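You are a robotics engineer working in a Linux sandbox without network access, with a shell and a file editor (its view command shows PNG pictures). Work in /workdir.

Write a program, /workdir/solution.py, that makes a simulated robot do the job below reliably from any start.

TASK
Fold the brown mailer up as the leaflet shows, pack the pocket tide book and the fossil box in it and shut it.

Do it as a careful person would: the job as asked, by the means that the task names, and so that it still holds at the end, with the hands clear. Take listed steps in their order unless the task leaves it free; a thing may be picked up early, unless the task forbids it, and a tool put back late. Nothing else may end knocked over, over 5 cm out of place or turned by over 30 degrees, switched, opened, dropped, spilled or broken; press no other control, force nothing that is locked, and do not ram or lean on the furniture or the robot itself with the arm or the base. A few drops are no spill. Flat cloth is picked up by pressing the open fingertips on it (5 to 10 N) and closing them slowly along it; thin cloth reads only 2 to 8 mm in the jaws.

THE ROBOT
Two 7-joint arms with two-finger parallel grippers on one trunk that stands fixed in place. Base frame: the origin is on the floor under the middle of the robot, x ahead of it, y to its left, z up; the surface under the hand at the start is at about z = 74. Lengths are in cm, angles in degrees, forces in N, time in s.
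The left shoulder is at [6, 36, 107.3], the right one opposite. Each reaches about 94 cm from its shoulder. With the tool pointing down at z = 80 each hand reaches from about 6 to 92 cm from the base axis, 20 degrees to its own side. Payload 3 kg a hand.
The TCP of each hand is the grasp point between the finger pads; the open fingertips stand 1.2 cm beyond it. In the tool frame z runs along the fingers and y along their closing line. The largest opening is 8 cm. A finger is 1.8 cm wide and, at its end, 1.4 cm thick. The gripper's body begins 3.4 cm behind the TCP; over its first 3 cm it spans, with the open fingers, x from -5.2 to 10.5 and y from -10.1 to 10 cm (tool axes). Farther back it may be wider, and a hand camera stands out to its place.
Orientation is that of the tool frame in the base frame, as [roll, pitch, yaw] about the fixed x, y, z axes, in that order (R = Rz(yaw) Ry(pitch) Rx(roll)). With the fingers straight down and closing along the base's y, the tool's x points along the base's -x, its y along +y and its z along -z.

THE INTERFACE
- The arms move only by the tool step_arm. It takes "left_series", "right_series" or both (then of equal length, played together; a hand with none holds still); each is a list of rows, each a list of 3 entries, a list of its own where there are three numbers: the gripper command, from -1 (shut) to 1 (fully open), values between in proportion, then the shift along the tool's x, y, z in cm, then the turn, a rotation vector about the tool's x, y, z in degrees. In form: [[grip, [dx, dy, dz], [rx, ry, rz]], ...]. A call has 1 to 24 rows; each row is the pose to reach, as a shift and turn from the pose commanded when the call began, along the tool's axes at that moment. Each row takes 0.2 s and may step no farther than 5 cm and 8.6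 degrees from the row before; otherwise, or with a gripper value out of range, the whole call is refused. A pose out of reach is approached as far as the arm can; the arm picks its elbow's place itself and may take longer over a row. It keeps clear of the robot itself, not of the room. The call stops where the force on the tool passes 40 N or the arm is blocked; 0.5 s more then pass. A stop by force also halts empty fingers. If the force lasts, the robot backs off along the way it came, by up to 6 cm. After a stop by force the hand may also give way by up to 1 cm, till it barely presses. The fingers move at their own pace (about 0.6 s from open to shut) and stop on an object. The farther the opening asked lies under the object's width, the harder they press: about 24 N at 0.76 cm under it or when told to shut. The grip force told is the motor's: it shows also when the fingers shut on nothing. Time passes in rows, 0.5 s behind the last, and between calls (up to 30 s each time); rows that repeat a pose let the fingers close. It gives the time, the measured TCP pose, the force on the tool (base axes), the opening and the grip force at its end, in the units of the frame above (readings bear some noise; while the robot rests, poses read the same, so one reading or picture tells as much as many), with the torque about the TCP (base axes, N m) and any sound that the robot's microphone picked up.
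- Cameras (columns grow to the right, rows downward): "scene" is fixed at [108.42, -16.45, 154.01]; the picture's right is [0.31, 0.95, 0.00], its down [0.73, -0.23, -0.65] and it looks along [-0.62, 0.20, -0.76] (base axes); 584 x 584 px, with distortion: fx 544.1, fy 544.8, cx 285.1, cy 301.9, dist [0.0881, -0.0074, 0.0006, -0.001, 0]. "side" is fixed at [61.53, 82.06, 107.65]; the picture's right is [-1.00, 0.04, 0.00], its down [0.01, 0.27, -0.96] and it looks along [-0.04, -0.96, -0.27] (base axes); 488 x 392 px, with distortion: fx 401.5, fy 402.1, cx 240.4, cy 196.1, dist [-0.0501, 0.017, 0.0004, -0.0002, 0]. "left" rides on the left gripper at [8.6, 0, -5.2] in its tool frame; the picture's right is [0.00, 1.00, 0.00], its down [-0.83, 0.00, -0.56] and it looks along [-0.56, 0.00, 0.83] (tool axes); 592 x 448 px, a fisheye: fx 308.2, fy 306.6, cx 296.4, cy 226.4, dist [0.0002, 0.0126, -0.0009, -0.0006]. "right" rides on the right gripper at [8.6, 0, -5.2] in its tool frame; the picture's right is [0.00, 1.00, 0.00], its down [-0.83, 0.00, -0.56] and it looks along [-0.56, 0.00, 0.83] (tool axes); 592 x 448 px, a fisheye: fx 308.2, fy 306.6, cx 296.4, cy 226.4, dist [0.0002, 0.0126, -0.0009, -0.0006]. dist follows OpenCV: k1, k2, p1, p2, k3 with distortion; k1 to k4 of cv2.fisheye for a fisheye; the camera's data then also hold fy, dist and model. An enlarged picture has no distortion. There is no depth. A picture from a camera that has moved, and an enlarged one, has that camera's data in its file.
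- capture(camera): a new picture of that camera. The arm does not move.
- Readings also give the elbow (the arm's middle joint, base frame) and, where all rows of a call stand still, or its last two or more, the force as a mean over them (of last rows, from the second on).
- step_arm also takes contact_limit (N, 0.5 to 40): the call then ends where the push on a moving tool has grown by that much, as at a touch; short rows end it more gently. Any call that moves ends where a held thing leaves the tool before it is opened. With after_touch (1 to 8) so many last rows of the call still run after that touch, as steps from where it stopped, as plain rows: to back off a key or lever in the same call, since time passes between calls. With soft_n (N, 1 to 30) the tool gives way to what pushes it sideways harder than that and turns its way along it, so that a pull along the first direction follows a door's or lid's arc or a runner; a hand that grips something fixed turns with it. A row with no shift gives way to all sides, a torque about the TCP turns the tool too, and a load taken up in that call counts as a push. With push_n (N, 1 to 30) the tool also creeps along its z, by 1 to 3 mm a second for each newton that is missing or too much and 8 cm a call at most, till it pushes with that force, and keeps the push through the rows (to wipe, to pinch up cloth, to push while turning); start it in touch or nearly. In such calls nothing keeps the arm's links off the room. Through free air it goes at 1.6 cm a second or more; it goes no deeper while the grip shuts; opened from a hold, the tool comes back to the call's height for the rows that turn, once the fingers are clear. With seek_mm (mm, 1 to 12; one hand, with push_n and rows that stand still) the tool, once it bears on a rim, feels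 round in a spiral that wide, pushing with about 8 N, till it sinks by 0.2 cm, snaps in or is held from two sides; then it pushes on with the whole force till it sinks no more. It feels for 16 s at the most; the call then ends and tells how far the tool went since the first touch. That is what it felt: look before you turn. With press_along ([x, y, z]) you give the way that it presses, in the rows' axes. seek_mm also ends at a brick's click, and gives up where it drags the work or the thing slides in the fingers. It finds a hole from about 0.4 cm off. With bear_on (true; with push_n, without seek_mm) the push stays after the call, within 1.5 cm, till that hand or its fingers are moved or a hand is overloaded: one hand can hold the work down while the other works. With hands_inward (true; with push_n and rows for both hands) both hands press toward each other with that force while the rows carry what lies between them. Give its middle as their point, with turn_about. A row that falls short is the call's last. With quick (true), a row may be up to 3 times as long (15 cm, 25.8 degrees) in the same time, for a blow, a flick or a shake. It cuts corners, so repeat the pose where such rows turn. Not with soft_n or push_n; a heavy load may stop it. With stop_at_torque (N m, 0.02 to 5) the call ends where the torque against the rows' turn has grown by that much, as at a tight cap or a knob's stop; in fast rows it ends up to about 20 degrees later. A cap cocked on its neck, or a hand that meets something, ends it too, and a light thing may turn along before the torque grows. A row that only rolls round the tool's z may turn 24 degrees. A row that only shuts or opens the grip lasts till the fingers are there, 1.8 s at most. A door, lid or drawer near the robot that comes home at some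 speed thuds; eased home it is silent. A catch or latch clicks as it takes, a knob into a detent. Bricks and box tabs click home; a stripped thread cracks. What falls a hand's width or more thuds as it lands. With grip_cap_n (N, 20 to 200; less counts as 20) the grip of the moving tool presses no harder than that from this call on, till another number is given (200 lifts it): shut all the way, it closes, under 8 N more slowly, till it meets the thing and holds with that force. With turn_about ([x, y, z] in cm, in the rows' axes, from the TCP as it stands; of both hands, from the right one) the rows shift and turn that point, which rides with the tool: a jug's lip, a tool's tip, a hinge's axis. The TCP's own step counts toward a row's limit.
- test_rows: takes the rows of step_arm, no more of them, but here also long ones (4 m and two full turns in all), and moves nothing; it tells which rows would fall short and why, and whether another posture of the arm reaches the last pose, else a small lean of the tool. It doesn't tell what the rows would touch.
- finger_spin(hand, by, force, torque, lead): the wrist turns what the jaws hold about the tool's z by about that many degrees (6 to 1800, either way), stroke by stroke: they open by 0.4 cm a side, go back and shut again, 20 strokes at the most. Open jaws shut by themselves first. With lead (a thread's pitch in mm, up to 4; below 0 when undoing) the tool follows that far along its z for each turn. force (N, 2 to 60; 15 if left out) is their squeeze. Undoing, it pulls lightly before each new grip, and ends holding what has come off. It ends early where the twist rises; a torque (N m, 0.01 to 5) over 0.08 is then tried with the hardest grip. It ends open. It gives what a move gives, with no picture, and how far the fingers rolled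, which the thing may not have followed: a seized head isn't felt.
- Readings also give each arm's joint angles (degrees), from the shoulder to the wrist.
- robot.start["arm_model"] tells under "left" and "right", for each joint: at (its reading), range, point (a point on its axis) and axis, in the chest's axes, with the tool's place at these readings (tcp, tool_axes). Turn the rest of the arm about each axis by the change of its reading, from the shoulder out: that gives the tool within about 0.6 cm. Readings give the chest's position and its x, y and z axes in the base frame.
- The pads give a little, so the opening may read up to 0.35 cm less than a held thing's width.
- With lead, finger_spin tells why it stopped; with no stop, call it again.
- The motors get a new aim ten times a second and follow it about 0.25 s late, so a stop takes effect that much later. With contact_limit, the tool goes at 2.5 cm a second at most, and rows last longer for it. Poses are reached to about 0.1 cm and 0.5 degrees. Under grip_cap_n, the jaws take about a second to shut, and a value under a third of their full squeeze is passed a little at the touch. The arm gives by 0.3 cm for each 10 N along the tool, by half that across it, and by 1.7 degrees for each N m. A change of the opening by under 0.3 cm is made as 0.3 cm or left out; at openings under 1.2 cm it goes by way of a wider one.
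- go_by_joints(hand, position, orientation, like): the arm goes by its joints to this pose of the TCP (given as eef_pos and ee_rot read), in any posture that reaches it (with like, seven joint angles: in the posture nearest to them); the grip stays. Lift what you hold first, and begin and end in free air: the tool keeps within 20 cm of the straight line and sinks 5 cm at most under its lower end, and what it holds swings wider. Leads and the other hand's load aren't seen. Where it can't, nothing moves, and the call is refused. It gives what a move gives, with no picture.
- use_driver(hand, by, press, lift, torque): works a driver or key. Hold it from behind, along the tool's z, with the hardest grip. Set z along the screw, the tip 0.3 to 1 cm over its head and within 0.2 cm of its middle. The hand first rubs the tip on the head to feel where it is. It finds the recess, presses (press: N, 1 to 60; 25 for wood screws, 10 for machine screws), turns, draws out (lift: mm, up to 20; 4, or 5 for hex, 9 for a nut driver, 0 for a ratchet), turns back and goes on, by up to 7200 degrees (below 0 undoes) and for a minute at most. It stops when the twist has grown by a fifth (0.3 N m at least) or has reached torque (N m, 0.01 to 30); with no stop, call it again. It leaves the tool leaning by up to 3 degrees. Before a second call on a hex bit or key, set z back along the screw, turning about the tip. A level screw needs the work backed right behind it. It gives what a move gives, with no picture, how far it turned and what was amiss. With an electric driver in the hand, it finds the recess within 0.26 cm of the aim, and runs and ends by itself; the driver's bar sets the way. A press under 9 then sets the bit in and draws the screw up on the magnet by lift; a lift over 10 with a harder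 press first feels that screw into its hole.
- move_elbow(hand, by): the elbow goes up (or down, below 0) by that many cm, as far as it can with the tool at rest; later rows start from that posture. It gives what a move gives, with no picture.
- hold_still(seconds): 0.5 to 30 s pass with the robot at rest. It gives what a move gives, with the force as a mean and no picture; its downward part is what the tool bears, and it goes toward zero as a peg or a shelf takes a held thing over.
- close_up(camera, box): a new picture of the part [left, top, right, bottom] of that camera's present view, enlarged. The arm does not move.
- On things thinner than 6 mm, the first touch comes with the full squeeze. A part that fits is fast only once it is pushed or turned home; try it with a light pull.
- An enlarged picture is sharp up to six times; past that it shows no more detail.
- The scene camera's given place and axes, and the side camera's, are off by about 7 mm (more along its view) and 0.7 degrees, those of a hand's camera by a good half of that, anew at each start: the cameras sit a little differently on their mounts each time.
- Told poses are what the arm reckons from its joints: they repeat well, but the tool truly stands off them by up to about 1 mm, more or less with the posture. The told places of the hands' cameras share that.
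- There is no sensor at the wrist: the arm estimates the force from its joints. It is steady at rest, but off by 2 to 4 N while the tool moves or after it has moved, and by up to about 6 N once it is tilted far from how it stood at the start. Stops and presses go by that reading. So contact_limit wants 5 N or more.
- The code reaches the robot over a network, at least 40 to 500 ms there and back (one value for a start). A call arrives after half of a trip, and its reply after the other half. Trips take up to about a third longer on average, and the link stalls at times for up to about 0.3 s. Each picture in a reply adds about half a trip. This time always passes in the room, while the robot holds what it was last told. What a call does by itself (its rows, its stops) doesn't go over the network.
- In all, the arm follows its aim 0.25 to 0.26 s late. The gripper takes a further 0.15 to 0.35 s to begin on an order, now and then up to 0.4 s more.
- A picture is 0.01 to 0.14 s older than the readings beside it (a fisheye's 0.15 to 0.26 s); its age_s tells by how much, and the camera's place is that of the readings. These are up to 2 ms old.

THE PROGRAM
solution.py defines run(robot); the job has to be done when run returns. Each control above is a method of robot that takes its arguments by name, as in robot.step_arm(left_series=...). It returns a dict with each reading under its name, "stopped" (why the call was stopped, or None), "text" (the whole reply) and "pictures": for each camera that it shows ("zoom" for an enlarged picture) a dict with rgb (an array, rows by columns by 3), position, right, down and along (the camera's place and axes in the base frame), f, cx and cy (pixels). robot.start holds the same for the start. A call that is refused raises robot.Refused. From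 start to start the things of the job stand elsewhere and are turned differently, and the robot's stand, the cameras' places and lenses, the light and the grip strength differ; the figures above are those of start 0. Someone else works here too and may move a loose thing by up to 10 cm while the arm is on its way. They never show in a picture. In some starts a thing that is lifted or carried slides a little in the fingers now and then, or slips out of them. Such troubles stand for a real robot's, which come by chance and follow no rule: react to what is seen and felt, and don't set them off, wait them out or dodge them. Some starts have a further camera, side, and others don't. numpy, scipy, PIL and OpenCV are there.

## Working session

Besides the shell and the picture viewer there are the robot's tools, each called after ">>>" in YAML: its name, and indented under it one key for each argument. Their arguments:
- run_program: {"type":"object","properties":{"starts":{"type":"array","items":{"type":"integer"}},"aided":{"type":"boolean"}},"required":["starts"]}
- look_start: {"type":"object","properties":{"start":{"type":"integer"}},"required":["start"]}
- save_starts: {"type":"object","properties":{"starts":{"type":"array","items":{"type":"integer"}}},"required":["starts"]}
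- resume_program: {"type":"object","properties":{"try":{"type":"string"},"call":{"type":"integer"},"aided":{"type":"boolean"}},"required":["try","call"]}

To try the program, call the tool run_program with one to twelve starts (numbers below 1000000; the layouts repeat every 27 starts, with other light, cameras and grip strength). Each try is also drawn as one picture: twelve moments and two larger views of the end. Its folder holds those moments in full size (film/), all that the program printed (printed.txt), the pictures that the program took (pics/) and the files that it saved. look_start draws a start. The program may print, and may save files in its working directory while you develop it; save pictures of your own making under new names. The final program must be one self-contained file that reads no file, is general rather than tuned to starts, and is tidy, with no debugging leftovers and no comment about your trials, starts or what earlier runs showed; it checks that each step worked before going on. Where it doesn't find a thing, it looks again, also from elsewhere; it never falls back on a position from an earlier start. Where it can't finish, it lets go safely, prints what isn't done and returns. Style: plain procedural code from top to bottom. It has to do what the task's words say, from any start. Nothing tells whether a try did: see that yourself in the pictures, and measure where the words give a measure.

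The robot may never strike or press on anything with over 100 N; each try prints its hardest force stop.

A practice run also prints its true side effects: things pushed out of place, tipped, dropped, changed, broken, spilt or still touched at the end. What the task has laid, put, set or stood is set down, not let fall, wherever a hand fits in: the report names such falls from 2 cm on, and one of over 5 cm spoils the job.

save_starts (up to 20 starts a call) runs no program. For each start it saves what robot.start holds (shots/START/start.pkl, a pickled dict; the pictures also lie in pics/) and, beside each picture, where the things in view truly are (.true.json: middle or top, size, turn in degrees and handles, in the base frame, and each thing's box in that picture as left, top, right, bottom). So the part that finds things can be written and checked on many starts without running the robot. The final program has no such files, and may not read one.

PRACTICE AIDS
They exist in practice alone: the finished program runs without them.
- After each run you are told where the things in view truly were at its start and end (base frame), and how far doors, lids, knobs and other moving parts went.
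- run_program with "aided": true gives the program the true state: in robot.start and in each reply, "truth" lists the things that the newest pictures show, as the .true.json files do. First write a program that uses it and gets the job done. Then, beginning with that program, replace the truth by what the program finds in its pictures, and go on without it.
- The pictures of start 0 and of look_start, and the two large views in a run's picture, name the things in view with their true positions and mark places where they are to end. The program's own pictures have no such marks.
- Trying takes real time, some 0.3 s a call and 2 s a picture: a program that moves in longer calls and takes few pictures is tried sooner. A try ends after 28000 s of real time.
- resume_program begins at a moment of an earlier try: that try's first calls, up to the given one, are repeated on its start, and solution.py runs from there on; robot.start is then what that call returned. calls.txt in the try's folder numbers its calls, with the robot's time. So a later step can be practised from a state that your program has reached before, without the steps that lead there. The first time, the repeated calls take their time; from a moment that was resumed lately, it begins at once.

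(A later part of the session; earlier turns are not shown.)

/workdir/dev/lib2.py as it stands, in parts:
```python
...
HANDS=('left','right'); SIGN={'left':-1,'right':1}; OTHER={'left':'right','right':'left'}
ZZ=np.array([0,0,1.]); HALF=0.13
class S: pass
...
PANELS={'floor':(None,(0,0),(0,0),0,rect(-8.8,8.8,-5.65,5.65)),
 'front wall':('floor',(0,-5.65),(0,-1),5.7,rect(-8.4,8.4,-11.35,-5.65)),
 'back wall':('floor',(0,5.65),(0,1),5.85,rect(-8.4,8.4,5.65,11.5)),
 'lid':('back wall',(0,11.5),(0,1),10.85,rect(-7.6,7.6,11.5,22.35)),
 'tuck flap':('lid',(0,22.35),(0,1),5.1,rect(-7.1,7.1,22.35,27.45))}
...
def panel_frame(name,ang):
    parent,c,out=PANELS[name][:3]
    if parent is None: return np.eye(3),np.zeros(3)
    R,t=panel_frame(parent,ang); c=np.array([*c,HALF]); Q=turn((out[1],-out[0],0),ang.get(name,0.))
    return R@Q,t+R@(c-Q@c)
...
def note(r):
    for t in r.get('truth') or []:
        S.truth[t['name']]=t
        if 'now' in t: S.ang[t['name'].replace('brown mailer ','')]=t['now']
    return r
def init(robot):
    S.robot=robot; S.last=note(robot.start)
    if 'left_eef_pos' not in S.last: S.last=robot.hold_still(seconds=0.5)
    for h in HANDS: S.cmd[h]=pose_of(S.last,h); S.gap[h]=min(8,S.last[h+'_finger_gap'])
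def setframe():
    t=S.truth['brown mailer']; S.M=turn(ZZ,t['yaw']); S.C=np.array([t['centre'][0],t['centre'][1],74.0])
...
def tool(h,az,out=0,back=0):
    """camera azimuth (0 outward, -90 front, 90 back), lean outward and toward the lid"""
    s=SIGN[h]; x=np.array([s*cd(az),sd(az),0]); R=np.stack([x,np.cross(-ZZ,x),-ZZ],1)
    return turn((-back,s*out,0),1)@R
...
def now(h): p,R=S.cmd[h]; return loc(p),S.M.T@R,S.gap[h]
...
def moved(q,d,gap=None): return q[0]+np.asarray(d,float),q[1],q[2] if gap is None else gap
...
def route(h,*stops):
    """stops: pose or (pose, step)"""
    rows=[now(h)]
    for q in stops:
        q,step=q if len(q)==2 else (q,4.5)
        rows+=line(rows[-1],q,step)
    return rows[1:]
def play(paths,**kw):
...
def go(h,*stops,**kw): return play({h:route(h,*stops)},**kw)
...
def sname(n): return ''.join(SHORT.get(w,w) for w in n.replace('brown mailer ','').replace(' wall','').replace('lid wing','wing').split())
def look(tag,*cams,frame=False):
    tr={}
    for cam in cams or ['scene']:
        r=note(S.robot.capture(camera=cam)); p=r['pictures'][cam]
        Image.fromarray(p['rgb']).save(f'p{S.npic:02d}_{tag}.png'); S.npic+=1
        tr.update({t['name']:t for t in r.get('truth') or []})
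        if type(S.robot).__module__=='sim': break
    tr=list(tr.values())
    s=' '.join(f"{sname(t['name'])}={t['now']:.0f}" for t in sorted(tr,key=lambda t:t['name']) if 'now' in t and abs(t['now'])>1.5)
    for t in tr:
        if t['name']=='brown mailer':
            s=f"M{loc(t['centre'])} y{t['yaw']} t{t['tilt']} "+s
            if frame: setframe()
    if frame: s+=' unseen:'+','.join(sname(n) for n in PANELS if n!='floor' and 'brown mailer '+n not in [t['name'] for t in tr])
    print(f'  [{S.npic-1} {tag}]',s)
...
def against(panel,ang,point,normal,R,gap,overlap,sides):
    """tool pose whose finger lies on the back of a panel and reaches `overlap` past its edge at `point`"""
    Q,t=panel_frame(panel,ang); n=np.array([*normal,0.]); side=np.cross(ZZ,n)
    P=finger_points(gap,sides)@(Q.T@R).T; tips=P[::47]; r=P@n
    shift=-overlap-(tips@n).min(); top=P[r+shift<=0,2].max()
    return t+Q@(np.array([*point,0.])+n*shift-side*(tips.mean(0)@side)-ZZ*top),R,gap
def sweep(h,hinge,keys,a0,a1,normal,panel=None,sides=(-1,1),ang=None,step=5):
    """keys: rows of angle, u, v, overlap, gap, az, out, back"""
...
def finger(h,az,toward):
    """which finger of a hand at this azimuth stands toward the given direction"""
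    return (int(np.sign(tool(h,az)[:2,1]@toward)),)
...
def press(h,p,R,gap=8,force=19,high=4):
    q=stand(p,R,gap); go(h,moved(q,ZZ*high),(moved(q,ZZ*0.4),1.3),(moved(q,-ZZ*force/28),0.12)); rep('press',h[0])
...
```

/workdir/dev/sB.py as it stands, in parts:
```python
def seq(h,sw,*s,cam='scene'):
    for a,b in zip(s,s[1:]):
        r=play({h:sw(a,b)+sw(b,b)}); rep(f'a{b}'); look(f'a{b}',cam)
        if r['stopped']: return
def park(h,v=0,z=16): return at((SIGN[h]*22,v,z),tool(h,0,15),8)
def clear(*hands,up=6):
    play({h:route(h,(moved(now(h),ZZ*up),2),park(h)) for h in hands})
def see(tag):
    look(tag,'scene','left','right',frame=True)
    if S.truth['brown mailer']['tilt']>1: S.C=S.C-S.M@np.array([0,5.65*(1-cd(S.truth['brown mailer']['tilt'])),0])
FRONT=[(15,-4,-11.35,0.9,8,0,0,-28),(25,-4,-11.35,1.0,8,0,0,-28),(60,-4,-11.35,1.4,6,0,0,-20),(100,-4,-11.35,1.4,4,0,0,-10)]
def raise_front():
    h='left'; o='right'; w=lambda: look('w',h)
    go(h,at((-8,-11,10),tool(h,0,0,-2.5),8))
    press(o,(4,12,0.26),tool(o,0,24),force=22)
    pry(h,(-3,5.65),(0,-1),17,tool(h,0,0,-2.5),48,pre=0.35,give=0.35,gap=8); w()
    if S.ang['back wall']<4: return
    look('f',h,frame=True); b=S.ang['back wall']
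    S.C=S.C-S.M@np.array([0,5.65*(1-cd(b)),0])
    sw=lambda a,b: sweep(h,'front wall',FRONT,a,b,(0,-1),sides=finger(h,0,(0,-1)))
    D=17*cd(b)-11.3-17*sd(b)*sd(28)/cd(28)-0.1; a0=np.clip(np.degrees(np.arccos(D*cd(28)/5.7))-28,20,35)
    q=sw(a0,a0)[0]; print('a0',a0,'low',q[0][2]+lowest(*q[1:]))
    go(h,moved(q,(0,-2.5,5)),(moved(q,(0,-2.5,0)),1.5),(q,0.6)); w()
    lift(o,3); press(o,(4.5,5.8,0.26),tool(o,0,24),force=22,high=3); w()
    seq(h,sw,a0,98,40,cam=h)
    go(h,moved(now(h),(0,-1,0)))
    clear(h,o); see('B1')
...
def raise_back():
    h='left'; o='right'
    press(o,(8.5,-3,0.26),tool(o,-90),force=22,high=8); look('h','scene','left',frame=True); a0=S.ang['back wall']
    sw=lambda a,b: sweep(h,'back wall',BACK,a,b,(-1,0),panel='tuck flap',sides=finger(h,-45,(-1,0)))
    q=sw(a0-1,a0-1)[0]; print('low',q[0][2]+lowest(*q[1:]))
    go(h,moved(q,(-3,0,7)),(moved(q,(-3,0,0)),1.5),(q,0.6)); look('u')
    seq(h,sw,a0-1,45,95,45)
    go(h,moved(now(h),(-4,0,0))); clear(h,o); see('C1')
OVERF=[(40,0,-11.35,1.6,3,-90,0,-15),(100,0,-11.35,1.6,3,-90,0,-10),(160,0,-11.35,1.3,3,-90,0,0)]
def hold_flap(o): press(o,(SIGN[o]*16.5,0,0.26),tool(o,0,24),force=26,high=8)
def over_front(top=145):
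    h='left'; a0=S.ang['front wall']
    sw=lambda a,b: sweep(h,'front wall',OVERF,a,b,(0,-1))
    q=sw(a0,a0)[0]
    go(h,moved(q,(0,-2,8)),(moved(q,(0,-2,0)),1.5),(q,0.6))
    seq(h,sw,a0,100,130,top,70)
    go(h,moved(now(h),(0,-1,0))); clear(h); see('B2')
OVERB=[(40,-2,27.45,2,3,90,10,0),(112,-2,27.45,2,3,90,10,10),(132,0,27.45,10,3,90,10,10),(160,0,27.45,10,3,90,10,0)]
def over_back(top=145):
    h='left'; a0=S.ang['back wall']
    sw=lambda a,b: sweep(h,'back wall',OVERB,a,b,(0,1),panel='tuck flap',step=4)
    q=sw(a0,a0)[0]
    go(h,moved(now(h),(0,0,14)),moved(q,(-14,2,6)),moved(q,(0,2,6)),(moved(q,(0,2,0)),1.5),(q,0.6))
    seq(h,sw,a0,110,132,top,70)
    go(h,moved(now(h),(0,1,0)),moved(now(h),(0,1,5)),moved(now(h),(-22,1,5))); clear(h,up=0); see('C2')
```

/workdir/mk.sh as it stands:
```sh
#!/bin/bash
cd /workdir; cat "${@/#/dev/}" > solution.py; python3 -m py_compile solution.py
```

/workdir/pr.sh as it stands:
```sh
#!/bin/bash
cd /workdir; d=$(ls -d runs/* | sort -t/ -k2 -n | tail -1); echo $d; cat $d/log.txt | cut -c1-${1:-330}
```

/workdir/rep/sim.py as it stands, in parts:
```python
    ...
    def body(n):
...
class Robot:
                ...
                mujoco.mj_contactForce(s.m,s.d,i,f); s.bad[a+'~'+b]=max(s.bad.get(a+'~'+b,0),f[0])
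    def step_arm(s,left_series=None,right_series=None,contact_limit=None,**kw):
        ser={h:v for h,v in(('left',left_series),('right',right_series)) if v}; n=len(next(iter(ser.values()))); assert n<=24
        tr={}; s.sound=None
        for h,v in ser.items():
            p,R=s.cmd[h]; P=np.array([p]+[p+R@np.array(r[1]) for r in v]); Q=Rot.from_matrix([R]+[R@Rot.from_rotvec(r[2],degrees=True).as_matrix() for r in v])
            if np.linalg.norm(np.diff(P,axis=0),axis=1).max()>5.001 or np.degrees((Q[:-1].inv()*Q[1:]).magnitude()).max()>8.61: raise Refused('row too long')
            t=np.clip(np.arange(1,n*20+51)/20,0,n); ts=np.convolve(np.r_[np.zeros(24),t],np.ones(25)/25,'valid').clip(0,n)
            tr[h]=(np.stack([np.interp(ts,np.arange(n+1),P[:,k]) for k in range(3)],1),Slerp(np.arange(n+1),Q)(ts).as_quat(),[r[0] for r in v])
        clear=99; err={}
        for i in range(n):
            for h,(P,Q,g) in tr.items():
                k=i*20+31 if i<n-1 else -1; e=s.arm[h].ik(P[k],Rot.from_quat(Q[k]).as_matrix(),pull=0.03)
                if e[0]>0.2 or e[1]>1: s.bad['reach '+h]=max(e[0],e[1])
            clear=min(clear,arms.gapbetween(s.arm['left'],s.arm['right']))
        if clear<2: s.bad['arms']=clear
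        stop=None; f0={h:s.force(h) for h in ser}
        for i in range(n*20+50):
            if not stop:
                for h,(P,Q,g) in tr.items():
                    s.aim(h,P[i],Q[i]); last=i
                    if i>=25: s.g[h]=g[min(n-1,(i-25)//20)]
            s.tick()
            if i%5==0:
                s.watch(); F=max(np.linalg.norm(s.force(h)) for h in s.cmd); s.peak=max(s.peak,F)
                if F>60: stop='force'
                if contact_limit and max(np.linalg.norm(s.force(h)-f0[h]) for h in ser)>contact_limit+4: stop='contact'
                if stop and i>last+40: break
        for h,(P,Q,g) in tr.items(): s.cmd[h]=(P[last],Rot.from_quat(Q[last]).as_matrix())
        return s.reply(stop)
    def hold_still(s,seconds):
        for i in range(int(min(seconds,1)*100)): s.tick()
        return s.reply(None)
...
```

```bash
cd /workdir; python3 - <<'E'
s=open('dev/sB.py').read()
s=s.replace("(100,-4,-11.35,1.4,4,0,0,-10)]","(100,-4,-11.35,1.4,4,0,0,-10),(160,-4,-11.35,1.4,4,0,0,0)]")
s=s.replace("press(o,(4.5,5.8,0.26),tool(o,0,24),force=22,high=3)","press(o,(4.5,8.7,0.26),tool(o,0,24),force=26,high=3)").replace("seq(h,sw,a0,98,40,cam=h)","seq(h,sw,a0,60,100,125,140,150,70,cam=h)")
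s=s.replace("OVERB=[(40,-2,27.45,2,3,90,10,0),(112,-2,27.45,2,3,90,10,10),(132,0,27.45,10,3,90,10,10),(160,0,27.45,10,3,90,10,0)]",
 "OVERB=[(40,-2,27.45,2,3,90,10,0),(100,-2,27.45,2,3,90,10,10),(106,0,27.45,2,3,90,5,25),(114,2,27.45,12,3,90,0,20),(160,2,27.45,15,3,90,0,0)]")
s=s.replace("seq(h,sw,a0,110,132,top,70)","seq(h,sw,a0,106,114,130,top,114)").replace("    go(h,moved(now(h),(0,1,0)),moved(now(h),(0,1,5)),moved(now(h),(-22,1,5))); clear(h,up=0); see('C2')","    q=now(h); go(h,moved(q,(0,4,0)),moved(q,(0,12,4)),moved(q,(-22,12,4))); clear(h,up=0); see('C2')")
open('dev/sB.py','w').write(s)
E
cat > dev/t.py <<'E'
def run(robot):
    init(robot); setframe(); raise_front(); raise_back(); hold_flap('right'); over_back()
E
./mk.sh lib2.py sB.py t.py; python3 rep/go.py yaw=-98 draw=0 
```

```text
press t=8 | r lag[ 0.   -0.    0.78] F[-0.  0. 22.] g8.0
desk z=0.03 t=11 | l lag[-0.    0.01  0.15] F[-0.  0.  4.] g7.99
edge [ -3.01 -11.34   0.06] t=14 | l lag[-0.01 -0.28  0.02] F[-0. -8.  0.] g8.0 | r lag[-0.    0.01  0.78] F[-0.  0. 22.] g8.0
pried bear=0.41 t=18 | l lag[-0.04 -0.33  0.26] F[-1. -9.  7.] g8.0 | r lag[0.03 0.19 0.78] F[ 1.  5. 22.] g8.0
  [0 w] M[-0.04  0.32  1.97] y-98.4 t19 b=19
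  [1 f] M[-0.04  0.32  1.97] y-98.4 t19 b=19 unseen:
a0 35.0 low 1.5654900448179712
  [2 w] M[0.01 0.29 1.97] y-98.3 t19 b=19
press t=26 | r lag[ 0.01 -0.08  1.16] F[ 0. -2. 32.] g8.0
  [3 w] M[-0.04 -0.13  1.3 ] y-99.3 t12 b=12 f=8
a60 t=28 | l lag[-0.02 -0.27  0.02] F[-1. -8.  1.] g6.11 | r lag[ 0.01 -0.    1.04] F[ 0. -0. 29.] g8.0
  [4 a60] M[-0.22  0.23  0.66] y-101.9 t5 b=5 f=43
a100 t=31 | l lag[ 0.09 -0.29  0.02] F[ 2. -8.  1.] g4.12 | r lag[0.02 0.11 1.02] F[ 0.  3. 29.] g7.98
  [5 a100] M[-0.31  0.42  0.61] y-102.8 t5 b=5 f=83
a125 t=33 | l lag[ 0.12 -0.31  0.03] F[ 3. -9.  1.] g4.13 | r lag[0.02 0.16 1.01] F[ 0.  4. 28.] g7.97
  [6 a125] M[-0.36  0.54  0.56] y-103.4 t4 b=4 f=114
a140 t=34 | l lag[-0.07 -0.61  0.17] F[ -2. -17.   5.] g4.27 | r lag[0.02 0.26 0.97] F[ 1.  7. 27.] g7.92
  [7 a140] M[-0.5   0.85  0.32] y-105.2 t2 b=2 f=122 LfE=-4 RfE=-4
a150 t=36 | l lag[-0.16 -0.76  0.44] F[ -4. -21.  13.] g4.34 | r lag[0.06 0.29 0.93] F[ 2.  8. 26.] g7.95
  [8 a150] M[-0.57  1.12  0.13] y-106.4 t0 f=126 LfE=-7 RfE=-7
a70 t=40 | l lag[-0.   -0.01  0.  ] F[-0. -0. -0.] g5.5 | r lag[0.05 0.22 0.93] F[ 2.  6. 26.] g7.97
  [9 a70] M[-0.54  1.1   0.13] y-106.2 t0 f=70
  [10 B1] M[-0.56  0.98  1.96] y-106.2 t19 b=19 f=70 unseen:
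  !! HIT right_cam~front wall 25.6
press t=50 | r lag[-0.   -0.32  0.8 ] F[-0. -9. 22.] g8.0
  [11 h] M[-0.01 -0.6   0.13] y-106.2 t0 b=19 f=58 unseen:
low 2.7262134247214522
  !! HIT right_cam~front wall 3.8
  [12 u] M[0.01 0.01 0.13] y-106.2 t0 b=19 f=58
  !! HIT right_cam~front wall 2.9
a45 t=56 | l lag[-0.06  0.02 -0.04] F[-2.  1. -1.] g8.0 | r lag[ 0.03 -0.2   0.8 ] F[ 1. -6. 22.] g8.0
  [13 a45] M[0.07 0.17 0.13] y-106.8 t0 b=39 f=57 lid=7 tuck=2
  !! HIT right_cam~front wall 4.3
a95 t=59 | l lag[-0.01  0.07 -0.04] F[-0.  2. -1.] g8.0 | r lag[ 0.02 -0.15  0.8 ] F[ 1. -4. 22.] g8.0
  [14 a95] M[0.06 0.18 0.13] y-106.8 t0 b=90 f=57 lid=9
  !! HIT right_cam~front wall 1.9
a45 t=62 | l lag[-0. -0.  0.] F[ 0.  0. -0.] g8.0 | r lag[ 0.02 -0.14  0.8 ] F[ 1. -4. 22.] g8.0
  [15 a45] M[0.06 0.18 0.13] y-106.8 t0 b=45 f=57
  !! HIT right_cam~front wall 1.9
  !! HIT right_cam~front wall 10.9
  [16 C1] M[0.06 0.18 0.13] y-106.8 t0 b=45 f=70 unseen:
press t=70 | r lag[-0.01  0.    0.92] F[-0.  0. 26.] g8.0
a106 t=81 | l lag[-0.04  0.05  0.02] F[-1.  1.  0.] g3.01 | r lag[-0.   -0.01  0.92] F[-0. -0. 26.] g8.0
  [17 a106] M[ 0.02 -0.09  0.6 ] y-106.5 t2 b=99 f=70 lid=10 tuck=3
a114 t=83 | l lag[-0.01  0.07  0.08] F[-0.  2.  2.] g3.0 | r lag[-0.   -0.01  0.92] F[-0. -0. 26.] g8.0
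  [18 a114] M[ 0.   -0.1   0.13] y-106.4 t0 b=110 f=70 lid=6
a130 t=85 | l lag[0.   0.05 0.23] F[0. 1. 6.] g3.0 | r lag[-0.   -0.01  0.92] F[-0. -0. 26.] g8.0
  [19 a130] M[ 0.   -0.11  0.13] y-106.4 t0 b=119 f=70 LbE=-2 lid=23 RbE=-2
a145 t=86 | l lag[0.01 0.06 0.27] F[0. 2. 8.] g3.0 | r lag[-0.   -0.01  0.92] F[-0. -0. 26.] g8.0
  [20 a145] M[ 0.   -0.11  0.13] y-106.4 t0 b=119 f=70 LbE=-3 lid=54 RbE=-3
a114 t=89 | l lag[0.   0.05 0.01] F[-0.  1.  0.] g3.0 | r lag[-0.   -0.01  0.92] F[-0. -0. 26.] g8.0
  [21 a114] M[ 0.   -0.15  0.13] y-106.3 t0 b=96 f=70 lid=35
  [22 C2] M[ 0.   -0.15  0.13] y-106.3 t0 b=65 f=70 lid=26 unseen:

sim 94s real 22s peak 34N
```

```bash
cd /workdir; python3 - <<'E'
s=open('dev/sB.py').read()
s=s.replace("press(o,(8.5,-3,0.26),tool(o,-90),force=22,high=8)","press(o,(11.2,-2,0.26),tool(o,-90,0,12),force=22,high=8)")
s=s.replace("seq(h,sw,a0,106,114,130,top,114)","seq(h,sw,a0,106,114,128,138,top,114)").replace("def over_back(top=145)","def over_back(top=148)")
open('dev/sB.py','w').write(s)
E
./mk.sh lib2.py sB.py t.py
```

```text
(no output)
```

>>> run_program:
  starts: [0]
  aided: true

```text
start 0: the program ran to its end; ended at 129 s after 67 calls; force stops 0; side effects: mailer right inner is still touched; picture: runs/031_start0/film.png
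truly, at the start (base frame, cm): brown mailer middle [49.6, 3.9, 74.1], turned -98.0 degrees; pocket tide book middle [64.6, 28.4, 75.6], turned 113.0 degrees; brown mailer inside top [50.0, 3.8, 74.3], turned -98.0 degrees; fossil box middle [55.1, -28.9, 75.6], turned -147.0 degrees; brown mailer left inner wall middle [52.2, 22.0, 74.1], turned to 0.0 degrees (shut 90.0, open 0.0); brown mailer left wall top middle [51.7, 18.8, 74.1], turned to 0.0 degrees (shut 90.0, open 0.0); brown mailer left outer wall middle [51.3, 15.5, 74.1], turned to -0.0 degrees (shut 90.0, open 0.0); brown mailer left back ear middle [59.5, 13.5, 74.1], turned to 0.0 degrees (shut 90.0, open 0.0); loan board middle [64.6, 28.4, 74.4], turned 29.0 degrees; brown mailer left front ear middle [42.8, 15.9, 74.1], turned to -0.0 degrees (shut 90.0, open 0.0); brown mailer left lid wing middle [67.9, 11.1, 74.1], turned to 0.0 degrees (shut 90.0, open 0.0); brown mailer right back ear middle [56.4, -8.2, 74.1], turned to 0.0 degrees (shut 90.0, open 0.0); brown mailer back wall middle [58.1, 2.6, 74.1], turned to -0.0 degrees (shut 90.0, open 0.0); brown mailer right lid wing middle [65.1, -8.4, 74.1], turned to 0.0 degrees (shut 90.0, open 0.0); brown mailer right inner wall middle [46.9, -14.3, 74.1], turned to 0.0 degrees (shut 90.0, open 0.0); brown mailer right wall top middle [47.4, -11.1, 74.1], turned to 0.0 degrees (shut 90.0, open 0.0)
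truly, at the end (base frame, cm): brown mailer middle [51.7, 4.1, 74.2], turned -113.0 degrees; pocket tide book middle [66.0, 28.8, 75.6], turned 123.0 degrees; brown mailer inside top [52.1, 4.0, 74.3], turned -113.0 degrees; fossil box middle [55.1, -28.9, 75.6], turned -147.0 degrees; brown mailer right wall top middle [45.8, -9.8, 74.1], turned to -0.4 degrees (shut 90.0, open 0.0); brown mailer right inner wall middle [44.6, -12.7, 74.1], turned to 0.4 degrees (shut 90.0, open 0.0); brown mailer right outer wall middle [47.1, -6.7, 74.2], turned to 0.0 degrees (shut 90.0, open 0.0); brown mailer right back ear middle [53.2, -8.4, 76.9], turned to -1.2 degrees (shut 90.0, open 0.0); brown mailer right front ear middle [41.2, -3.3, 76.7], turned to -1.3 degrees (shut 90.0, open 0.0); brown mailer right lid wing middle [54.6, -7.8, 85.5], turned to -1.2 degrees (shut 90.0, open 0.0); brown mailer left lid wing middle [62.3, 10.4, 85.5], turned to 0.0 degrees (shut 90.0, open 0.0); brown mailer left inner wall middle [58.9, 21.0, 74.2], turned to 0.0 degrees (shut 90.0, open 0.0); brown mailer back wall middle [57.5, 1.7, 77.1], turned to 78.7 degrees (shut 90.0, open 0.0); brown mailer front wall middle [45.5, 6.8, 76.9], turned to 68.2 degrees (shut 90.0, open 0.0); loan board middle [66.0, 28.8, 74.4], turned 39.0 degrees; brown mailer left wall top middle [57.6, 18.0, 74.2], turned to 0.0 degrees (shut 90.0, open 0.0)
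truly, parts that move: brown mailer left inner wall turns from 90 (shut) to 0 (open) degrees: 0 at the start, 0 to 0 on the way, 0 at the end; brown mailer left wall top turns from 90 (shut) to 0 (open) degrees: 0 at the start, 0 to 0 on the way, 0 at the end; brown mailer left outer wall turns from 90 (shut) to 0 (open) degrees: -0 at the start, -0 to 2.2 on the way, 0.4 at the end; brown mailer left back ear turns from 90 (shut) to 0 (open) degrees: 0 at the start, -6.7 to 0 on the way, -1.2 at the end; brown mailer left front ear turns from 90 (shut) to 0 (open) degrees: -0 at the start, -1.4 to -0 on the way, -1.4 at the end; brown mailer left lid wing turns from 90 (shut) to 0 (open) degrees: 0 at the start, 0 to 0 on the way, 0 at the end; brown mailer right back ear turns from 90 (shut) to 0 (open) degrees: 0 at the start, -6.7 to 0.6 on the way, -1.2 at the end; brown mailer back wall turns from 90 (shut) to 0 (open) degrees: -0 at the start, -0 to 139.8 on the way, 78.7 at the end
```

```bash
cd /workdir; ./pr.sh 200
```

```text
runs/031_start0
press t=9 | r lag[0.04 0.06 0.82] F[ 5. -2. 17.] g7.98
desk z=0.03 t=12 | l lag[ 0.03 -0.02  0.16] F[ 1. -2.  3.] g8.01
edge [ -3.02 -11.45   0.06] t=15 | l lag[-0.02 -0.39 -0.  ] F[-0. -9.  1.] g8.01 | r lag[0.03 0.19 0.79] F[ 3.  1. 16.] g7.98
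pried bear=0.37 t=20 | l lag[-0.02 -0.3   0.22] F[ -5. -11.   9.] g8.01 | r lag[0.04 0.44 0.81] F[ 2.  6. 16.] g7.94
  [0 w] M[-0.06  0.4   1.1 ] y-99.0 t9 b=9 Ro=2
  [1 f] M[-0.06  0.4   1.1 ] y-99.0 t9 b=9 Ro=2 unseen:Ltop,Li,Ri,RfE
a0 24.658127427805617 low 0.6553643205955471
  [2 w] M[0.   0.07 1.1 ] y-99.0 t10 b=10 Lo=2 Ro=2
press t=31 | r lag[-0.02 -0.02  1.03] F[ 7. -7. 26.] g8.01
  [3 w] M[ 0.03 -0.12  1.  ] y-99.0 t9 b=9 f=4 Ro=2
a60 t=35 | l lag[-0.02 -0.01 -0.  ] F[-0. -4. -3.] g6.02 | r lag[-0.04  0.22  1.19] F[ 3. -1. 28.] g8.01
  [4 a60] M[-0.05  0.37  1.9 ] y-100.0 t18 b=18 f=9 Lo=2 Ro=4
a100 t=38 | l lag[-0.38 -0.74 -0.08] F[-13. -22.   6.] g4.38 | r lag[0.33 1.01 1.34] F[ 7. 14. 22.] g7.7
  [5 a100] M[0.03 1.8  2.2 ] y-104.0 t21 b=21 f=19 Lo=2 Ro=4
a125 t=41 | l lag[-0.09 -0.35 -0.08] F[ -3. -11.  -1.] g4.17 | r lag[0.45 0.94 1.18] F[11. 13. 21.] g7.73
  [6 a125] M[-0.   2.   1.5] y-110.0 t14 b=15 f=73 Lo=2 RfE=-3 Ro=4
a140 t=43 | l lag[-0.05 -0.22 -0.02] F[-1. -6. -1.] g4.06 | r lag[0.37 0.87 1.05] F[11. 11. 19.] g7.77
  [7 a140] M[-0.21  2.07  0.6 ] y-112.0 t5 b=5 f=112
a150 t=46 | l lag[ 0.04 -0.03  0.11] F[ 1. -5.  1.] g4.09 | r lag[0.26 0.63 0.94] F[ 8.  7. 17.] g7.94
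  [8 a150] M[-0.31  2.05  0.1 ] y-113.0 t0 f=126
a70 t=51 | l lag[ 0.02  0.06 -0.02] F[-1. -1. -0.] g5.49 | r lag[0.23 0.52 0.95] F[ 7.  5. 18.] g7.94
  [9 a70] M[-0.4   1.94  0.1 ] y-113.0 t0 f=68
  [12 B1] M[-0.48  1.82  0.7 ] y-113.0 t5 f=68 unseen:b,lid,tuck,LbE,LW,RW
press t=65 | r lag[0.03 0.08 0.81] F[ 6. -4. 20.] g8.01
  [14 h] M[ 0.04 -0.07  0.1 ] y-113.0 t0 b=6 f=68 unseen:lid,tuck,LbE,LW
low 0.23959982140855995
  [15 u] M[0.  0.  0.1] y-113.0 t0 b=6 f=68
a45 t=74 | l lag[ 0.    0.03 -0.03] F[ 2.  3. -0.] g8.01 | r lag[-0.    0.1   0.81] F[ 5. -2. 19.] g8.01
  [16 a45] M[-0.04  0.09  0.2 ] y-113.0 t0 b=38 f=68 lid=10
a95 t=78 | l lag[0.02 0.03 0.07] F[1. 4. 0.] g8.01 | r lag[-0.02  0.09  0.81] F[ 5. -3. 18.] g8.01
  [17 a95] M[-0.04  0.09  0.1 ] y-113.0 t0 b=88 f=68 lid=10 RW=-5
a45 t=82 | l lag[ 0.07 -0.03  0.  ] F[ 1.  0. -1.] g8.01 | r lag[-0.02  0.1   0.81] F[ 5. -2. 19.] g8.01
  [18 a45] M[-0.04  0.09  0.1 ] y-113.0 t0 b=43 f=68
  [21 C1] M[0.  0.  0.1] y-113.0 t0  unseen:f,b,lid,tuck,RW
press t=95 | r lag[0.02 0.03 0.94] F[ 5. -1. 27.] g7.98
a106 t=107 | l lag[ 0.05  0.   -0.01] F[-1.  1. -0.] g3.01 | r lag[0.02 0.03 0.94] F[ 5. -1. 28.] g7.98
  [22 a106] M[0.  0.  0.7] y-113.0 t3 b=101 f=68 lid=8 Ro=2
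a114 t=110 | l lag[ 0.07 -0.    0.03] F[1. 2. 1.] g2.97 | r lag[0.02 0.03 0.94] F[ 4. -1. 27.] g7.98
  [23 a114] M[0.  0.  0.2] y-113.0 t0 b=111 f=68 lid=6
a128 t=113 | l lag[-0.01  0.08  0.01] F[2. 1. 1.] g2.97 | r lag[0.02 0.04 0.94] F[ 5. -1. 28.] g7.98
  [24 a128] M[0.  0.  0.2] y-113.0 t0 b=126 f=68 lid=5
a138 t=115 | l lag[-0.01  0.05  0.03] F[1. 0. 2.] g2.97 | r lag[0.02 0.04 0.94] F[ 4. -1. 27.] g7.98
  [25 a138] M[0.  0.  0.2] y-113.0 t0 b=136 f=68 lid=6
a148 t=118 | l lag[0.08 0.06 0.14] F[ 1. -3.  6.] g2.97 | r lag[0.02 0.04 0.94] F[ 5. -1. 27.] g7.98
  [26 a148] M[0.  0.  0.1] y-113.0 t0 b=140 f=68 LbE=-7 lid=20 RbE=-7
a114 t=121 | l lag[ 0.01  0.03 -0.05] F[ 1. -1.  1.] g2.97 | r lag[0.02 0.04 0.94] F[ 5. -1. 28.] g7.98
  [27 a114] M[0.  0.  0.2] y-113.0 t0 b=110 f=68 lid=9
  [30 C2] M[0.  0.  0.2] y-113.0 t0 b=79 f=68 unseen:lid,tuck,Lo,LfE,LbE
```

```bash
cd /workdir; python3 - <<'E'
s=open('dev/sB.py').read()
s=s.replace("press(o,(4.5,8.7,0.26),tool(o,0,24),force=26,high=3)","press(o,(4.5,5.7,0.26),tool(o,0,24),force=24,high=3)").replace("seq(h,sw,a0,60,100,125,140,150,70,cam=h)","seq(h,sw,a0,98,40,cam=h)")
s=s.replace("press(o,(11.2,-2,0.26),tool(o,-90,0,12),force=22,high=8)","press(o,(9.5,-3,0.26),tool(o,-90,0,0),force=22,high=8)")
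s=s.replace("look('h','scene','left',frame=True)","look('h','scene',frame=True,need=['back wall'])")
s=s.replace("def see(tag):\n    look(tag,'scene','left','right',frame=True)","def see(tag,*need):\n    look(tag,'scene',frame=True,need=need)")
s=s.replace("see('C1')","see('C1','front wall','back wall')").replace("see('B2')","see('B2','front wall','back wall')").replace("see('C2')","see('C2','front wall','back wall','lid')")
a=s.index('OVERF='); b=s.index('OVERB=')
s=s[:a]+'''OVERF=[(40,4,-11.35,1.0,6,0,0,-15),(60,4,-11.35,1.0,6,0,0,-15),(110,4,-11.35,2.6,4,0,0,0),(130,4,-11.35,1.8,4,0,0,0),(160,4,-11.35,1.5,4,0,0,0)]
def hold_flap(o): press(o,(SIGN[o]*16.5,0,0.26),tool(o,0,24),force=28,high=8)
def over_front(top=142):
    h='left'; a0=S.ang['front wall']
    sw=lambda a,b: sweep(h,'front wall',OVERF,a,b,(0,-1),sides=finger(h,0,(0,-1)))
    q=sw(a0,a0)[0]
    go(h,moved(q,(0,-2,8)),(moved(q,(0,-2,0)),1.5),(q,0.6))
    seq(h,sw,a0,100,top); S.robot.hold_still(seconds=10); seq(h,sw,top,70)
    go(h,moved(now(h),(0,-1,0))); clear(h); see('B2','front wall','back wall')
'''+s[b:]
s=s.replace("seq(h,sw,a0,106,114,128,138,top,114)","seq(h,sw,a0,top); S.robot.hold_still(seconds=10); play({h:sw(top,114)})").replace("def over_back(top=148)","def over_back(top=142)")
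s+='''
def ear(h,end,top=175):
    s=SIGN[h]; name=f'{h} {end} ear'; a0=S.ang.get(name,0); ang={w:S.ang[w] for w in('front wall','back wall')}
    if end=='front':
        keys=[(0,s*12.2,-11,3.2,0,-90,0,0),(180,s*12.2,-11,3.2,0,-90,0,0)]; sides=(-1,1); n=(0,-1); way=(0,-1.2,0); off=(0,0,7)
    else:
        keys=[(0,s*12.5,11,2.7,8,0,25,0),(45,s*12.5,11,2.7,8,-45,17,-12),(90,s*12.5,11,2.4,8,-90,0,-8),(130,s*12.3,11,2.4,3,-90,0,-8),(180,s*12.3,11,2.4,3,-90,0,-8)]; sides=finger(h,0,(0,1)); n=(0,1); way=(0,1.0,0); off=(s*6,0,5)
    sw=lambda a,b: sweep(h,name,keys,a,b,n,sides=sides,ang=ang,step=7)
    q=sw(a0,a0)[0]; pre=moved(q,way)
    go(h,moved(pre,off),(pre,1.5),(q,0.6))
    seq(h,sw,a0,45,90,135,top,80)
    go(h,moved(now(h),(s*0.7,0,0)),(moved(now(h),(s*0.7,0,7)),2)); see(end+' ear',name,'front wall','back wall')
def ears(h):
    ear(h,'front'); go(h,park(h)); ear(h,'back'); go(h,park(h))
'''
open('dev/sB.py','w').write(s)
s=open('dev/lib2.py').read()
s=s.replace("def look(tag,*cams,frame=False):","def look(tag,*cams,frame=False,need=()):")
s=s.replace("    tr=list(tr.values())\n","""    for n in need:
        if 'brown mailer '+n not in tr:
            c,out,L=PANELS[n][1:4]; m=np.array([*c,0.])+np.array([*out,0])*L/2
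            if c[1]==0 and ('ear' in n or 'wing' in n): m[1]={'f':-8.4,'b':8.4,'l':17}[n.split()[1][0]]
            Q,t=panel_frame(n,S.ang); d=S.C+S.M@(t+Q@m)-p['position']; x,y=[p[k]+p['f']*(d@p[a])/(d@p['along']) for k,a in(('cx','right'),('cy','down'))]
            r=note(S.robot.close_up(camera=cam,box=[int(x-25),int(y-25),int(x+25),int(y+25)])); tr.update({t['name']:t for t in r.get('truth') or []})
    tr=list(tr.values())
""").replace("    if frame: s+=' unseen:'+','.join(sname(n) for n in PANELS if n!='floor' and","    if frame: s+=' ?'+','.join(sname(n) for n in need if")
open('dev/lib2.py','w').write(s)
E
cat > dev/t.py <<'E'
def run(robot):
    init(robot); setframe(); play({h:route(h,park(h)) for h in HANDS}); hold_flap('right'); ears('left')
E
./mk.sh lib2.py sB.py t.py; python3 rep/go.py yaw=-98 "pre=dict(front_wall=82,back_wall=82)" "view=dict(az=215,el=25,half=20,centre=(-4,0,7))" sz=266
```

```text
press t=8 | r lag[0.   0.   0.99] F[-0. -0. 28.] g8.0
a45 t=15 | l lag[ 0.01 -0.09 -0.  ] F[ 0. -3. -0.] g-0.01 | r lag[-0.02  0.02  0.99] F[-1.  0. 28.] g8.0
  [0 a45] M[-0.01  0.17  0.18] y-98.6 t0 b=81 f=97 LfE=11
a90 t=17 | l lag[-0.29 -0.15  0.06] F[-8. -4.  1.] g-0.02 | r lag[0.13 0.11 0.99] F[ 4.  3. 28.] g7.97
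  [1 a90] M[0.56 1.87 0.57] y-104.1 t2 b=81 f=103 LfE=25 Lo=-6
a135 t=19 | l lag[-0.13 -0.16  0.06] F[-4. -4.  2.] g-0.01 | r lag[0.13 0.1  0.99] F[ 4.  3. 28.] g7.97
  [2 a135] M[0.98 2.96 0.26] y-108.0 t1 b=81 f=104 LfE=12 Lo=-3
a175 t=21 | l lag[-0.  0.  0.] F[ 0. -0. -0.] g-0.01 | r lag[0.11 0.08 0.99] F[ 3.  2. 28.] g7.99
  [3 a175] M[0.97 2.96 0.13] y-108.0 t0 b=81 f=82 LfE=11
a80 t=25 | l lag[-0.  0. -0.] F[-0. -0. -0.] g-0.01 | r lag[0.03 0.07 0.99] F[ 1.  2. 28.] g8.0
  [4 a80] M[0.93 3.17 0.13] y-108.7 t0 b=81 f=82 LfE=11
  [5 front ear] M[0.93 3.16 0.13] y-108.7 t0 b=81 f=82 LfE=11 ?
  !! HIT left lid wing~left_body 2.0
a45 t=35 | l lag[-0.08  0.01  0.01] F[-2.  0.  0.] g8.0 | r lag[0.01 0.03 0.99] F[ 0.  1. 28.] g8.0
  [6 a45] M[ 0.   -0.03  0.23] y-108.6 t1 b=85 f=82 LbE=40 LfE=11
a90 t=37 | l lag[-0.07  0.   -0.  ] F[-2.  0. -0.] g8.0 | r lag[0.02 0.02 0.99] F[ 0.  1. 28.] g8.0
  [7 a90] M[ 0.   -0.04  0.31] y-108.6 t1 b=81 f=82 LbE=88 LfE=11
a135 t=39 | l lag[-0.12  0.    0.01] F[-3. -0.  0.] g3.06 | r lag[0.02 0.02 0.99] F[ 1.  0. 28.] g8.0
  [8 a135] M[ 0.02 -0.03  0.4 ] y-108.6 t1 b=82 f=82 LbE=134 LfE=11
a175 t=41 | l lag[-0.05 -0.06  0.01] F[-1. -2.  0.] g3.02 | r lag[0.02 0.02 0.99] F[ 1.  0. 28.] g8.0
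  [9 a175] M[ 0.02 -0.    0.13] y-108.7 t0 b=68 f=82 LbE=164 LfE=11
a80 t=45 | l lag[-0.  0. -0.] F[-0. -0.  0.] g8.0 | r lag[0.02 0.02 0.99] F[ 0.  0. 28.] g8.0
  [10 a80] M[0.02 0.02 0.13] y-108.8 t0 b=82 f=82 LbE=93 LfE=11
  [11 back ear] M[0.02 0.01 0.13] y-108.8 t0 b=81 f=82 LbE=93 LfE=11 ?

sim 49s real 14s peak 28N
```

View /workdir/tmp/m.png

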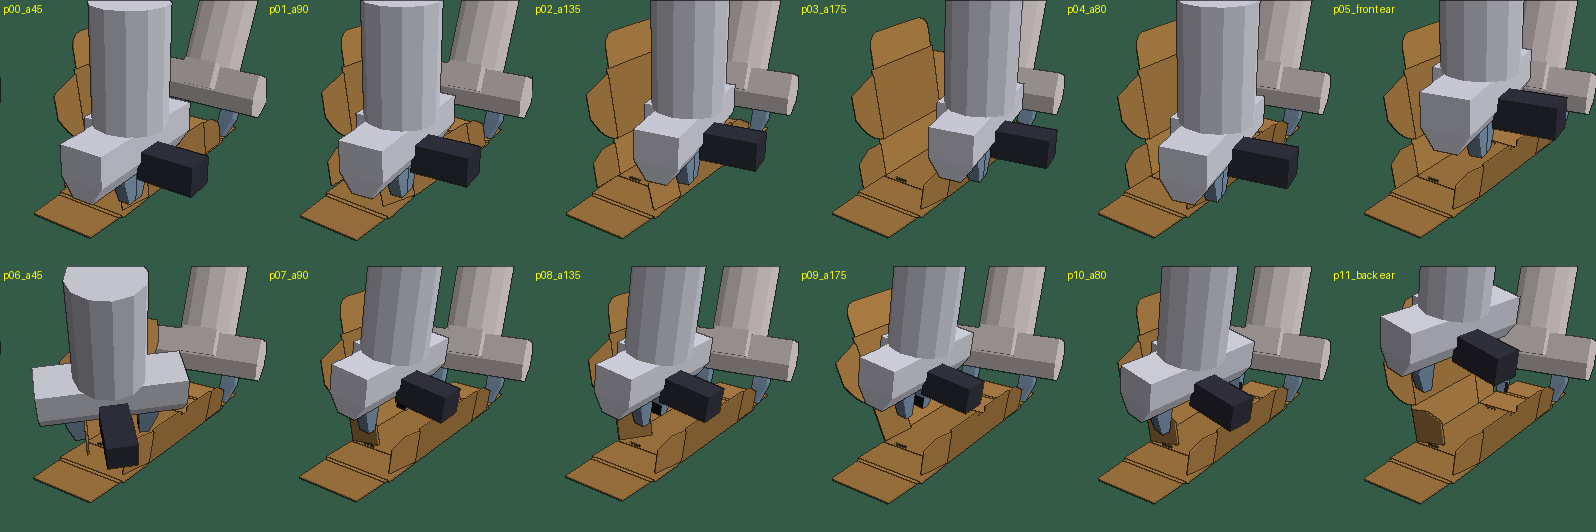

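```bash
cd /workdir; python3 - <<'E'
s=open('dev/lib2.py').read()
s=s.replace('''shift=-overlap-(tips@n).min(); top=P[r+shift<=0,2].max()
    return t+Q@(np.array([*point,0.])+n*shift-side*(tips.mean(0)@side)-ZZ*top),R,gap''','''shift=-overlap-(tips@n).min(); P=P[r+shift<=0]; top=P[:,2].max()
    touch=np.average(P@side,weights=np.exp((P[:,2]-top)/0.3))
    return t+Q@(np.array([*point,0.])+n*shift-side*touch-ZZ*top),R,gap''')
open('dev/lib2.py','w').write(s)
s=open('dev/sB.py').read()
s=s.replace("keys=[(0,s*12.2,-11,3.2,0,-90,0,0),(180,s*12.2,-11,3.2,0,-90,0,0)]; sides=(-1,1); n=(0,-1); way=(0,-1.2,0); off=(0,0,7)",
"keys=[(0,s*12.6,-11,3.5,2,-160,0,-10),(80,s*12.6,-11,3.2,2,-90,0,-5),(180,s*12.6,-11,3.2,2,-90,0,0)]; sides=finger(h,-160,(0,-1)); n=(0,-1); way=(0,-0.8,0); off=(0,0,7)")
s=s.replace("keys=[(0,s*12.5,11,2.7,8,0,25,0),(45,s*12.5,11,2.7,8,-45,17,-12),(90,s*12.5,11,2.4,8,-90,0,-8),(130,s*12.3,11,2.4,3,-90,0,-8),(180,s*12.3,11,2.4,3,-90,0,-8)]",
"keys=[(0,s*12.6,11,2.7,8,-10,26,0),(45,s*12.6,11,2.7,8,-55,19,-14),(85,s*12.6,11,2.4,8,-90,0,-8),(130,s*12.6,11,2.4,3,-90,0,-8),(180,s*12.6,11,2.4,3,-90,0,-8)]")
open('dev/sB.py','w').write(s)
E
./mk.sh lib2.py sB.py t.py; python3 rep/go.py yaw=-98 "pre=dict(front_wall=84,back_wall=84)" draw=0
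```

```text
press t=8 | r lag[0.   0.   0.99] F[-0. -0. 28.] g8.0
a45 t=16 | l lag[-0.07 -0.05 -0.  ] F[-2. -1. -0.] g2.04 | r lag[0.   0.01 0.99] F[ 0.  0. 28.] g8.0
  [0 a45] M[0.01 0.07 0.27] y-98.2 t1 b=84 f=89 LfE=40
a90 t=19 | l lag[-0.07 -0.05 -0.  ] F[-2. -2. -0.] g2.03 | r lag[0.01 0.01 0.99] F[ 0.  0. 28.] g8.0
  [1 a90] M[0.02 0.14 0.53] y-98.4 t2 b=84 f=89 LfE=88
a135 t=21 | l lag[-0.1   0.02  0.  ] F[-3.  0. -0.] g2.05 | r lag[0.02 0.01 0.99] F[ 1.  0. 28.] g8.0
  [2 a135] M[0.04 0.19 0.47] y-98.6 t2 b=84 f=82 LfE=135
a175 t=23 | l lag[-0.04  0.06  0.01] F[-1.  2.  0.] g2.02 | r lag[0.02 0.   0.99] F[ 1.  0. 28.] g8.0
  [3 a175] M[0.05 0.1  0.13] y-98.3 t0 b=84 f=75 LfE=171
a80 t=27 | l lag[ 0. -0. -0.] F[-0. -0. -0.] g2.0 | r lag[0.02 0.   0.99] F[ 1. -0. 28.] g8.0
  [4 a80] M[0.04 0.06 0.13] y-98.2 t0 b=84 f=84 LfE=97
  [5 front ear] M[0.04 0.07 0.13] y-98.2 t0 b=84 f=84 LfE=97 ?
  !! HIT left_block~left lid wing 31.2
  !! HIT left_block~left lid wing 11.1
a45 t=36 | l lag[-0.18 -0.06  0.3 ] F[-5. -2.  9.] g8.0 | r lag[ 0.01 -0.01  0.99] F[ 0. -0. 28.] g8.0
  [6 a45] M[0.01 0.   0.13] y-98.2 t0 b=47 f=84 LfE=97 LW=61 lid=43
  !! HIT left_block~left lid wing 9.9
a90 t=39 | l lag[-0.13 -0.05  0.33] F[-4. -1.  9.] g7.44 | r lag[ 0.01 -0.01  0.99] F[ 0. -0. 28.] g8.0
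  [7 a90] M[0.01 0.   0.13] y-98.2 t0 b=36 f=84 LfE=97 LW=86 lid=50
  !! HIT left_block~left lid wing 9.3
a135 t=41 | l lag[-0.13 -0.05  0.33] F[-4. -1.  9.] g3.0 | r lag[ 0.01 -0.01  0.99] F[ 0. -0. 28.] g8.0
  [8 a135] M[0.01 0.   0.13] y-98.2 t0 b=36 f=84 LfE=97 LW=94 lid=50
  !! HIT left_block~left lid wing 9.4, left lid wing~left_body 3.0
a175 t=43 | l lag[-0.01 -0.04  0.02] F[-0. -1.  0.] g3.0 | r lag[0.01 0.   0.99] F[ 0. -0. 28.] g8.0
  [9 a175] M[0.01 0.05 0.13] y-98.4 t0 b=56 f=84 LfE=97 LW=53 lid=18
  !! HIT left lid wing~left_body 1.5
a80 t=47 | l lag[ 0.   -0.03  0.  ] F[ 0. -1.  0.] g8.0 | r lag[0.01 0.   0.99] F[ 0.  0. 28.] g8.0
  [10 a80] M[0.01 0.09 0.13] y-98.5 t0 b=66 f=84 LfE=97 LW=48 lid=20
  !! HIT left lid wing~left_body 1.1
  [11 back ear] M[0.02 0.1  0.66] y-98.6 t2 b=72 f=84 LfE=97 LW=53 lid=20 ?
  !! HIT left_block~tuck flap 0.5

sim 51s real 16s peak 36N
```

```bash
cd /workdir; python3 - <<'E'
s=open('rep/sim.py').read()
s=s.replace("    def step_arm(s,","""    def near(s):
        m,d=s.m,s.d; nm=lambda g: m.geom(g).name or m.body(m.geom_bodyid[g]).name
        if not hasattr(s,'pairs'):
            H=[g for g in range(m.ngeom) if nm(g).endswith(('_body','_block','_cam','_wrist'))]; C=[g for g in range(m.ngeom) if m.geom_contype[g]==1]
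            s.pairs=np.array([(a,b) for a in H for b in C]+[(a,b) for a in H for b in H if nm(a)[0]=='l' and nm(b)[0]=='r'])
        P=s.pairs; k=(np.linalg.norm(d.geom_xpos[P[:,0]]-d.geom_xpos[P[:,1]],axis=1)<m.geom_rbound[P].sum(1)+0.01)|(P[:,1]==0)
        for a,b in P[k]:
            x=mujoco.mj_geomDistance(m,d,a,b,0.02,None)*100; key='near '+nm(a)+'~'+nm(b)
            if 0<x<1.0: s.bad[key]=min(s.bad.get(key,9),x)
    def step_arm(s,""")
s=s.replace("            if i%5==0:\n","            if i%15==0: s.near()\n            if i%5==0:\n")
open('rep/sim.py','w').write(s)
s=open('dev/sB.py').read()
s=s.replace("keys=[(0,s*12.6,11,2.7,8,-10,26,0),(45,s*12.6,11,2.7,8,-55,19,-14),(85,s*12.6,11,2.4,8,-90,0,-8),(130,s*12.6,11,2.4,3,-90,0,-8),(180,s*12.6,11,2.4,3,-90,0,-8)]",
"keys=[(0,s*13.1,11,2.9,7,0,30,0),(20,s*12.7,11,2.9,6,0,30,0),(60,s*12.6,11,2.7,3.5,-45,16,-14),(105,s*12.6,11,2.4,3,-90,0,-8),(180,s*12.6,11,2.4,3,-90,0,-8)]").replace("off=(s*6,0,5)","off=(s*6,0,3)")
s=s.replace("ear(h,'front'); go(h,park(h)); ear(h,'back'); go(h,park(h))","ear(h,'back'); go(h,park(h,-4)); ear(h,'front'); go(h,park(h,-4))")
open('dev/sB.py','w').write(s)
E
./mk.sh lib2.py sB.py t.py; python3 rep/go.py yaw=-98 "pre=dict(front_wall=84,back_wall=86)" draw=0 | grep -v '^a'
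```

```text
  !! HIT near right_cam~desk 0.6
press t=8 | r lag[0.   0.   0.99] F[-0. -0. 28.] g8.0
  !! HIT near right_cam~desk 0.7, near left_block~left lid wing 0.3, left_block~left lid wing 14.6
  !! HIT near right_cam~desk 0.7, left_block~left lid wing 17.4, near left_block~left lid wing 0.3, near left_body~left lid wing 0.9
  [0 a45] M[0.13 0.17 0.28] y-98.6 t1 b=90 f=84 LbE=41
  !! HIT near left_body~left lid wing 0.9, near left_block~left lid wing 0.8, near right_cam~desk 0.7, near left_cam~left front ear 0.7, near left_cam~front wall 1.0
  [1 a90] M[0.13 0.16 0.27] y-98.6 t1 b=88 f=84 LbE=85
  !! HIT near left_block~left lid wing 0.1, near right_cam~desk 0.7, near left_block~lid 0.0, near left_wrist~lid 0.8, left_block~lid 0.1
  [2 a135] M[0.14 0.16 0.28] y-98.6 t1 b=88 f=84 LbE=130
  !! HIT near left_block~lid 0.0, near left_wrist~lid 0.9, near right_cam~desk 0.7, near left_block~left lid wing 0.1, near left_cam~front wall 0.8
  [3 a175] M[0.14 0.21 0.13] y-98.8 t0 b=74 f=84 LbE=163
  !! HIT near left_block~lid 0.4, near left_cam~front wall 0.8, near right_cam~desk 0.7
  [4 a80] M[0.13 0.24 0.13] y-98.9 t0 b=86 f=84 LbE=92
  !! HIT near right_cam~desk 0.7
  [5 back ear] M[0.13 0.24 0.13] y-98.9 t0 b=86 f=84 LbE=92 ?
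  !! HIT near right_cam~desk 0.7
  !! HIT near right_cam~desk 0.7
  !! HIT near right_cam~desk 0.7, near left_cam~front wall 1.0
  !! HIT near left_cam~front wall 0.8, near right_cam~desk 0.7
  [6 a45] M[-0.    0.07  0.27] y-99.1 t1 b=86 f=89 LbE=92 LfE=41
  !! HIT near left_cam~front wall 0.6, near right_cam~desk 0.7, near left_body~left front ear 1.0, near left_cam~left front ear 0.9
  [7 a90] M[0.01 0.14 0.53] y-99.3 t2 b=86 f=90 LbE=92 LfE=88
  !! HIT near left_cam~front wall 0.4, near left_cam~left front ear 0.8, near right_cam~desk 0.7, near left_body~left front ear 0.9
  [8 a135] M[0.03 0.19 0.47] y-99.5 t2 b=86 f=82 LbE=92 LfE=135
  !! HIT near right_cam~desk 0.7, near left_cam~front wall 1.0
  [9 a175] M[0.04 0.1  0.13] y-99.2 t0 b=86 f=75 LbE=92 LfE=171
  !! HIT near right_cam~desk 0.7
  [10 a80] M[0.03 0.06 0.13] y-99.1 t0 b=86 f=84 LbE=92 LfE=97
  !! HIT near right_cam~desk 0.7
  [11 front ear] M[0.03 0.07 0.13] y-99.1 t0 b=86 f=84 LbE=92 LfE=97 ?
  !! HIT near right_cam~desk 0.7

sim 50s real 14s peak 28N
```

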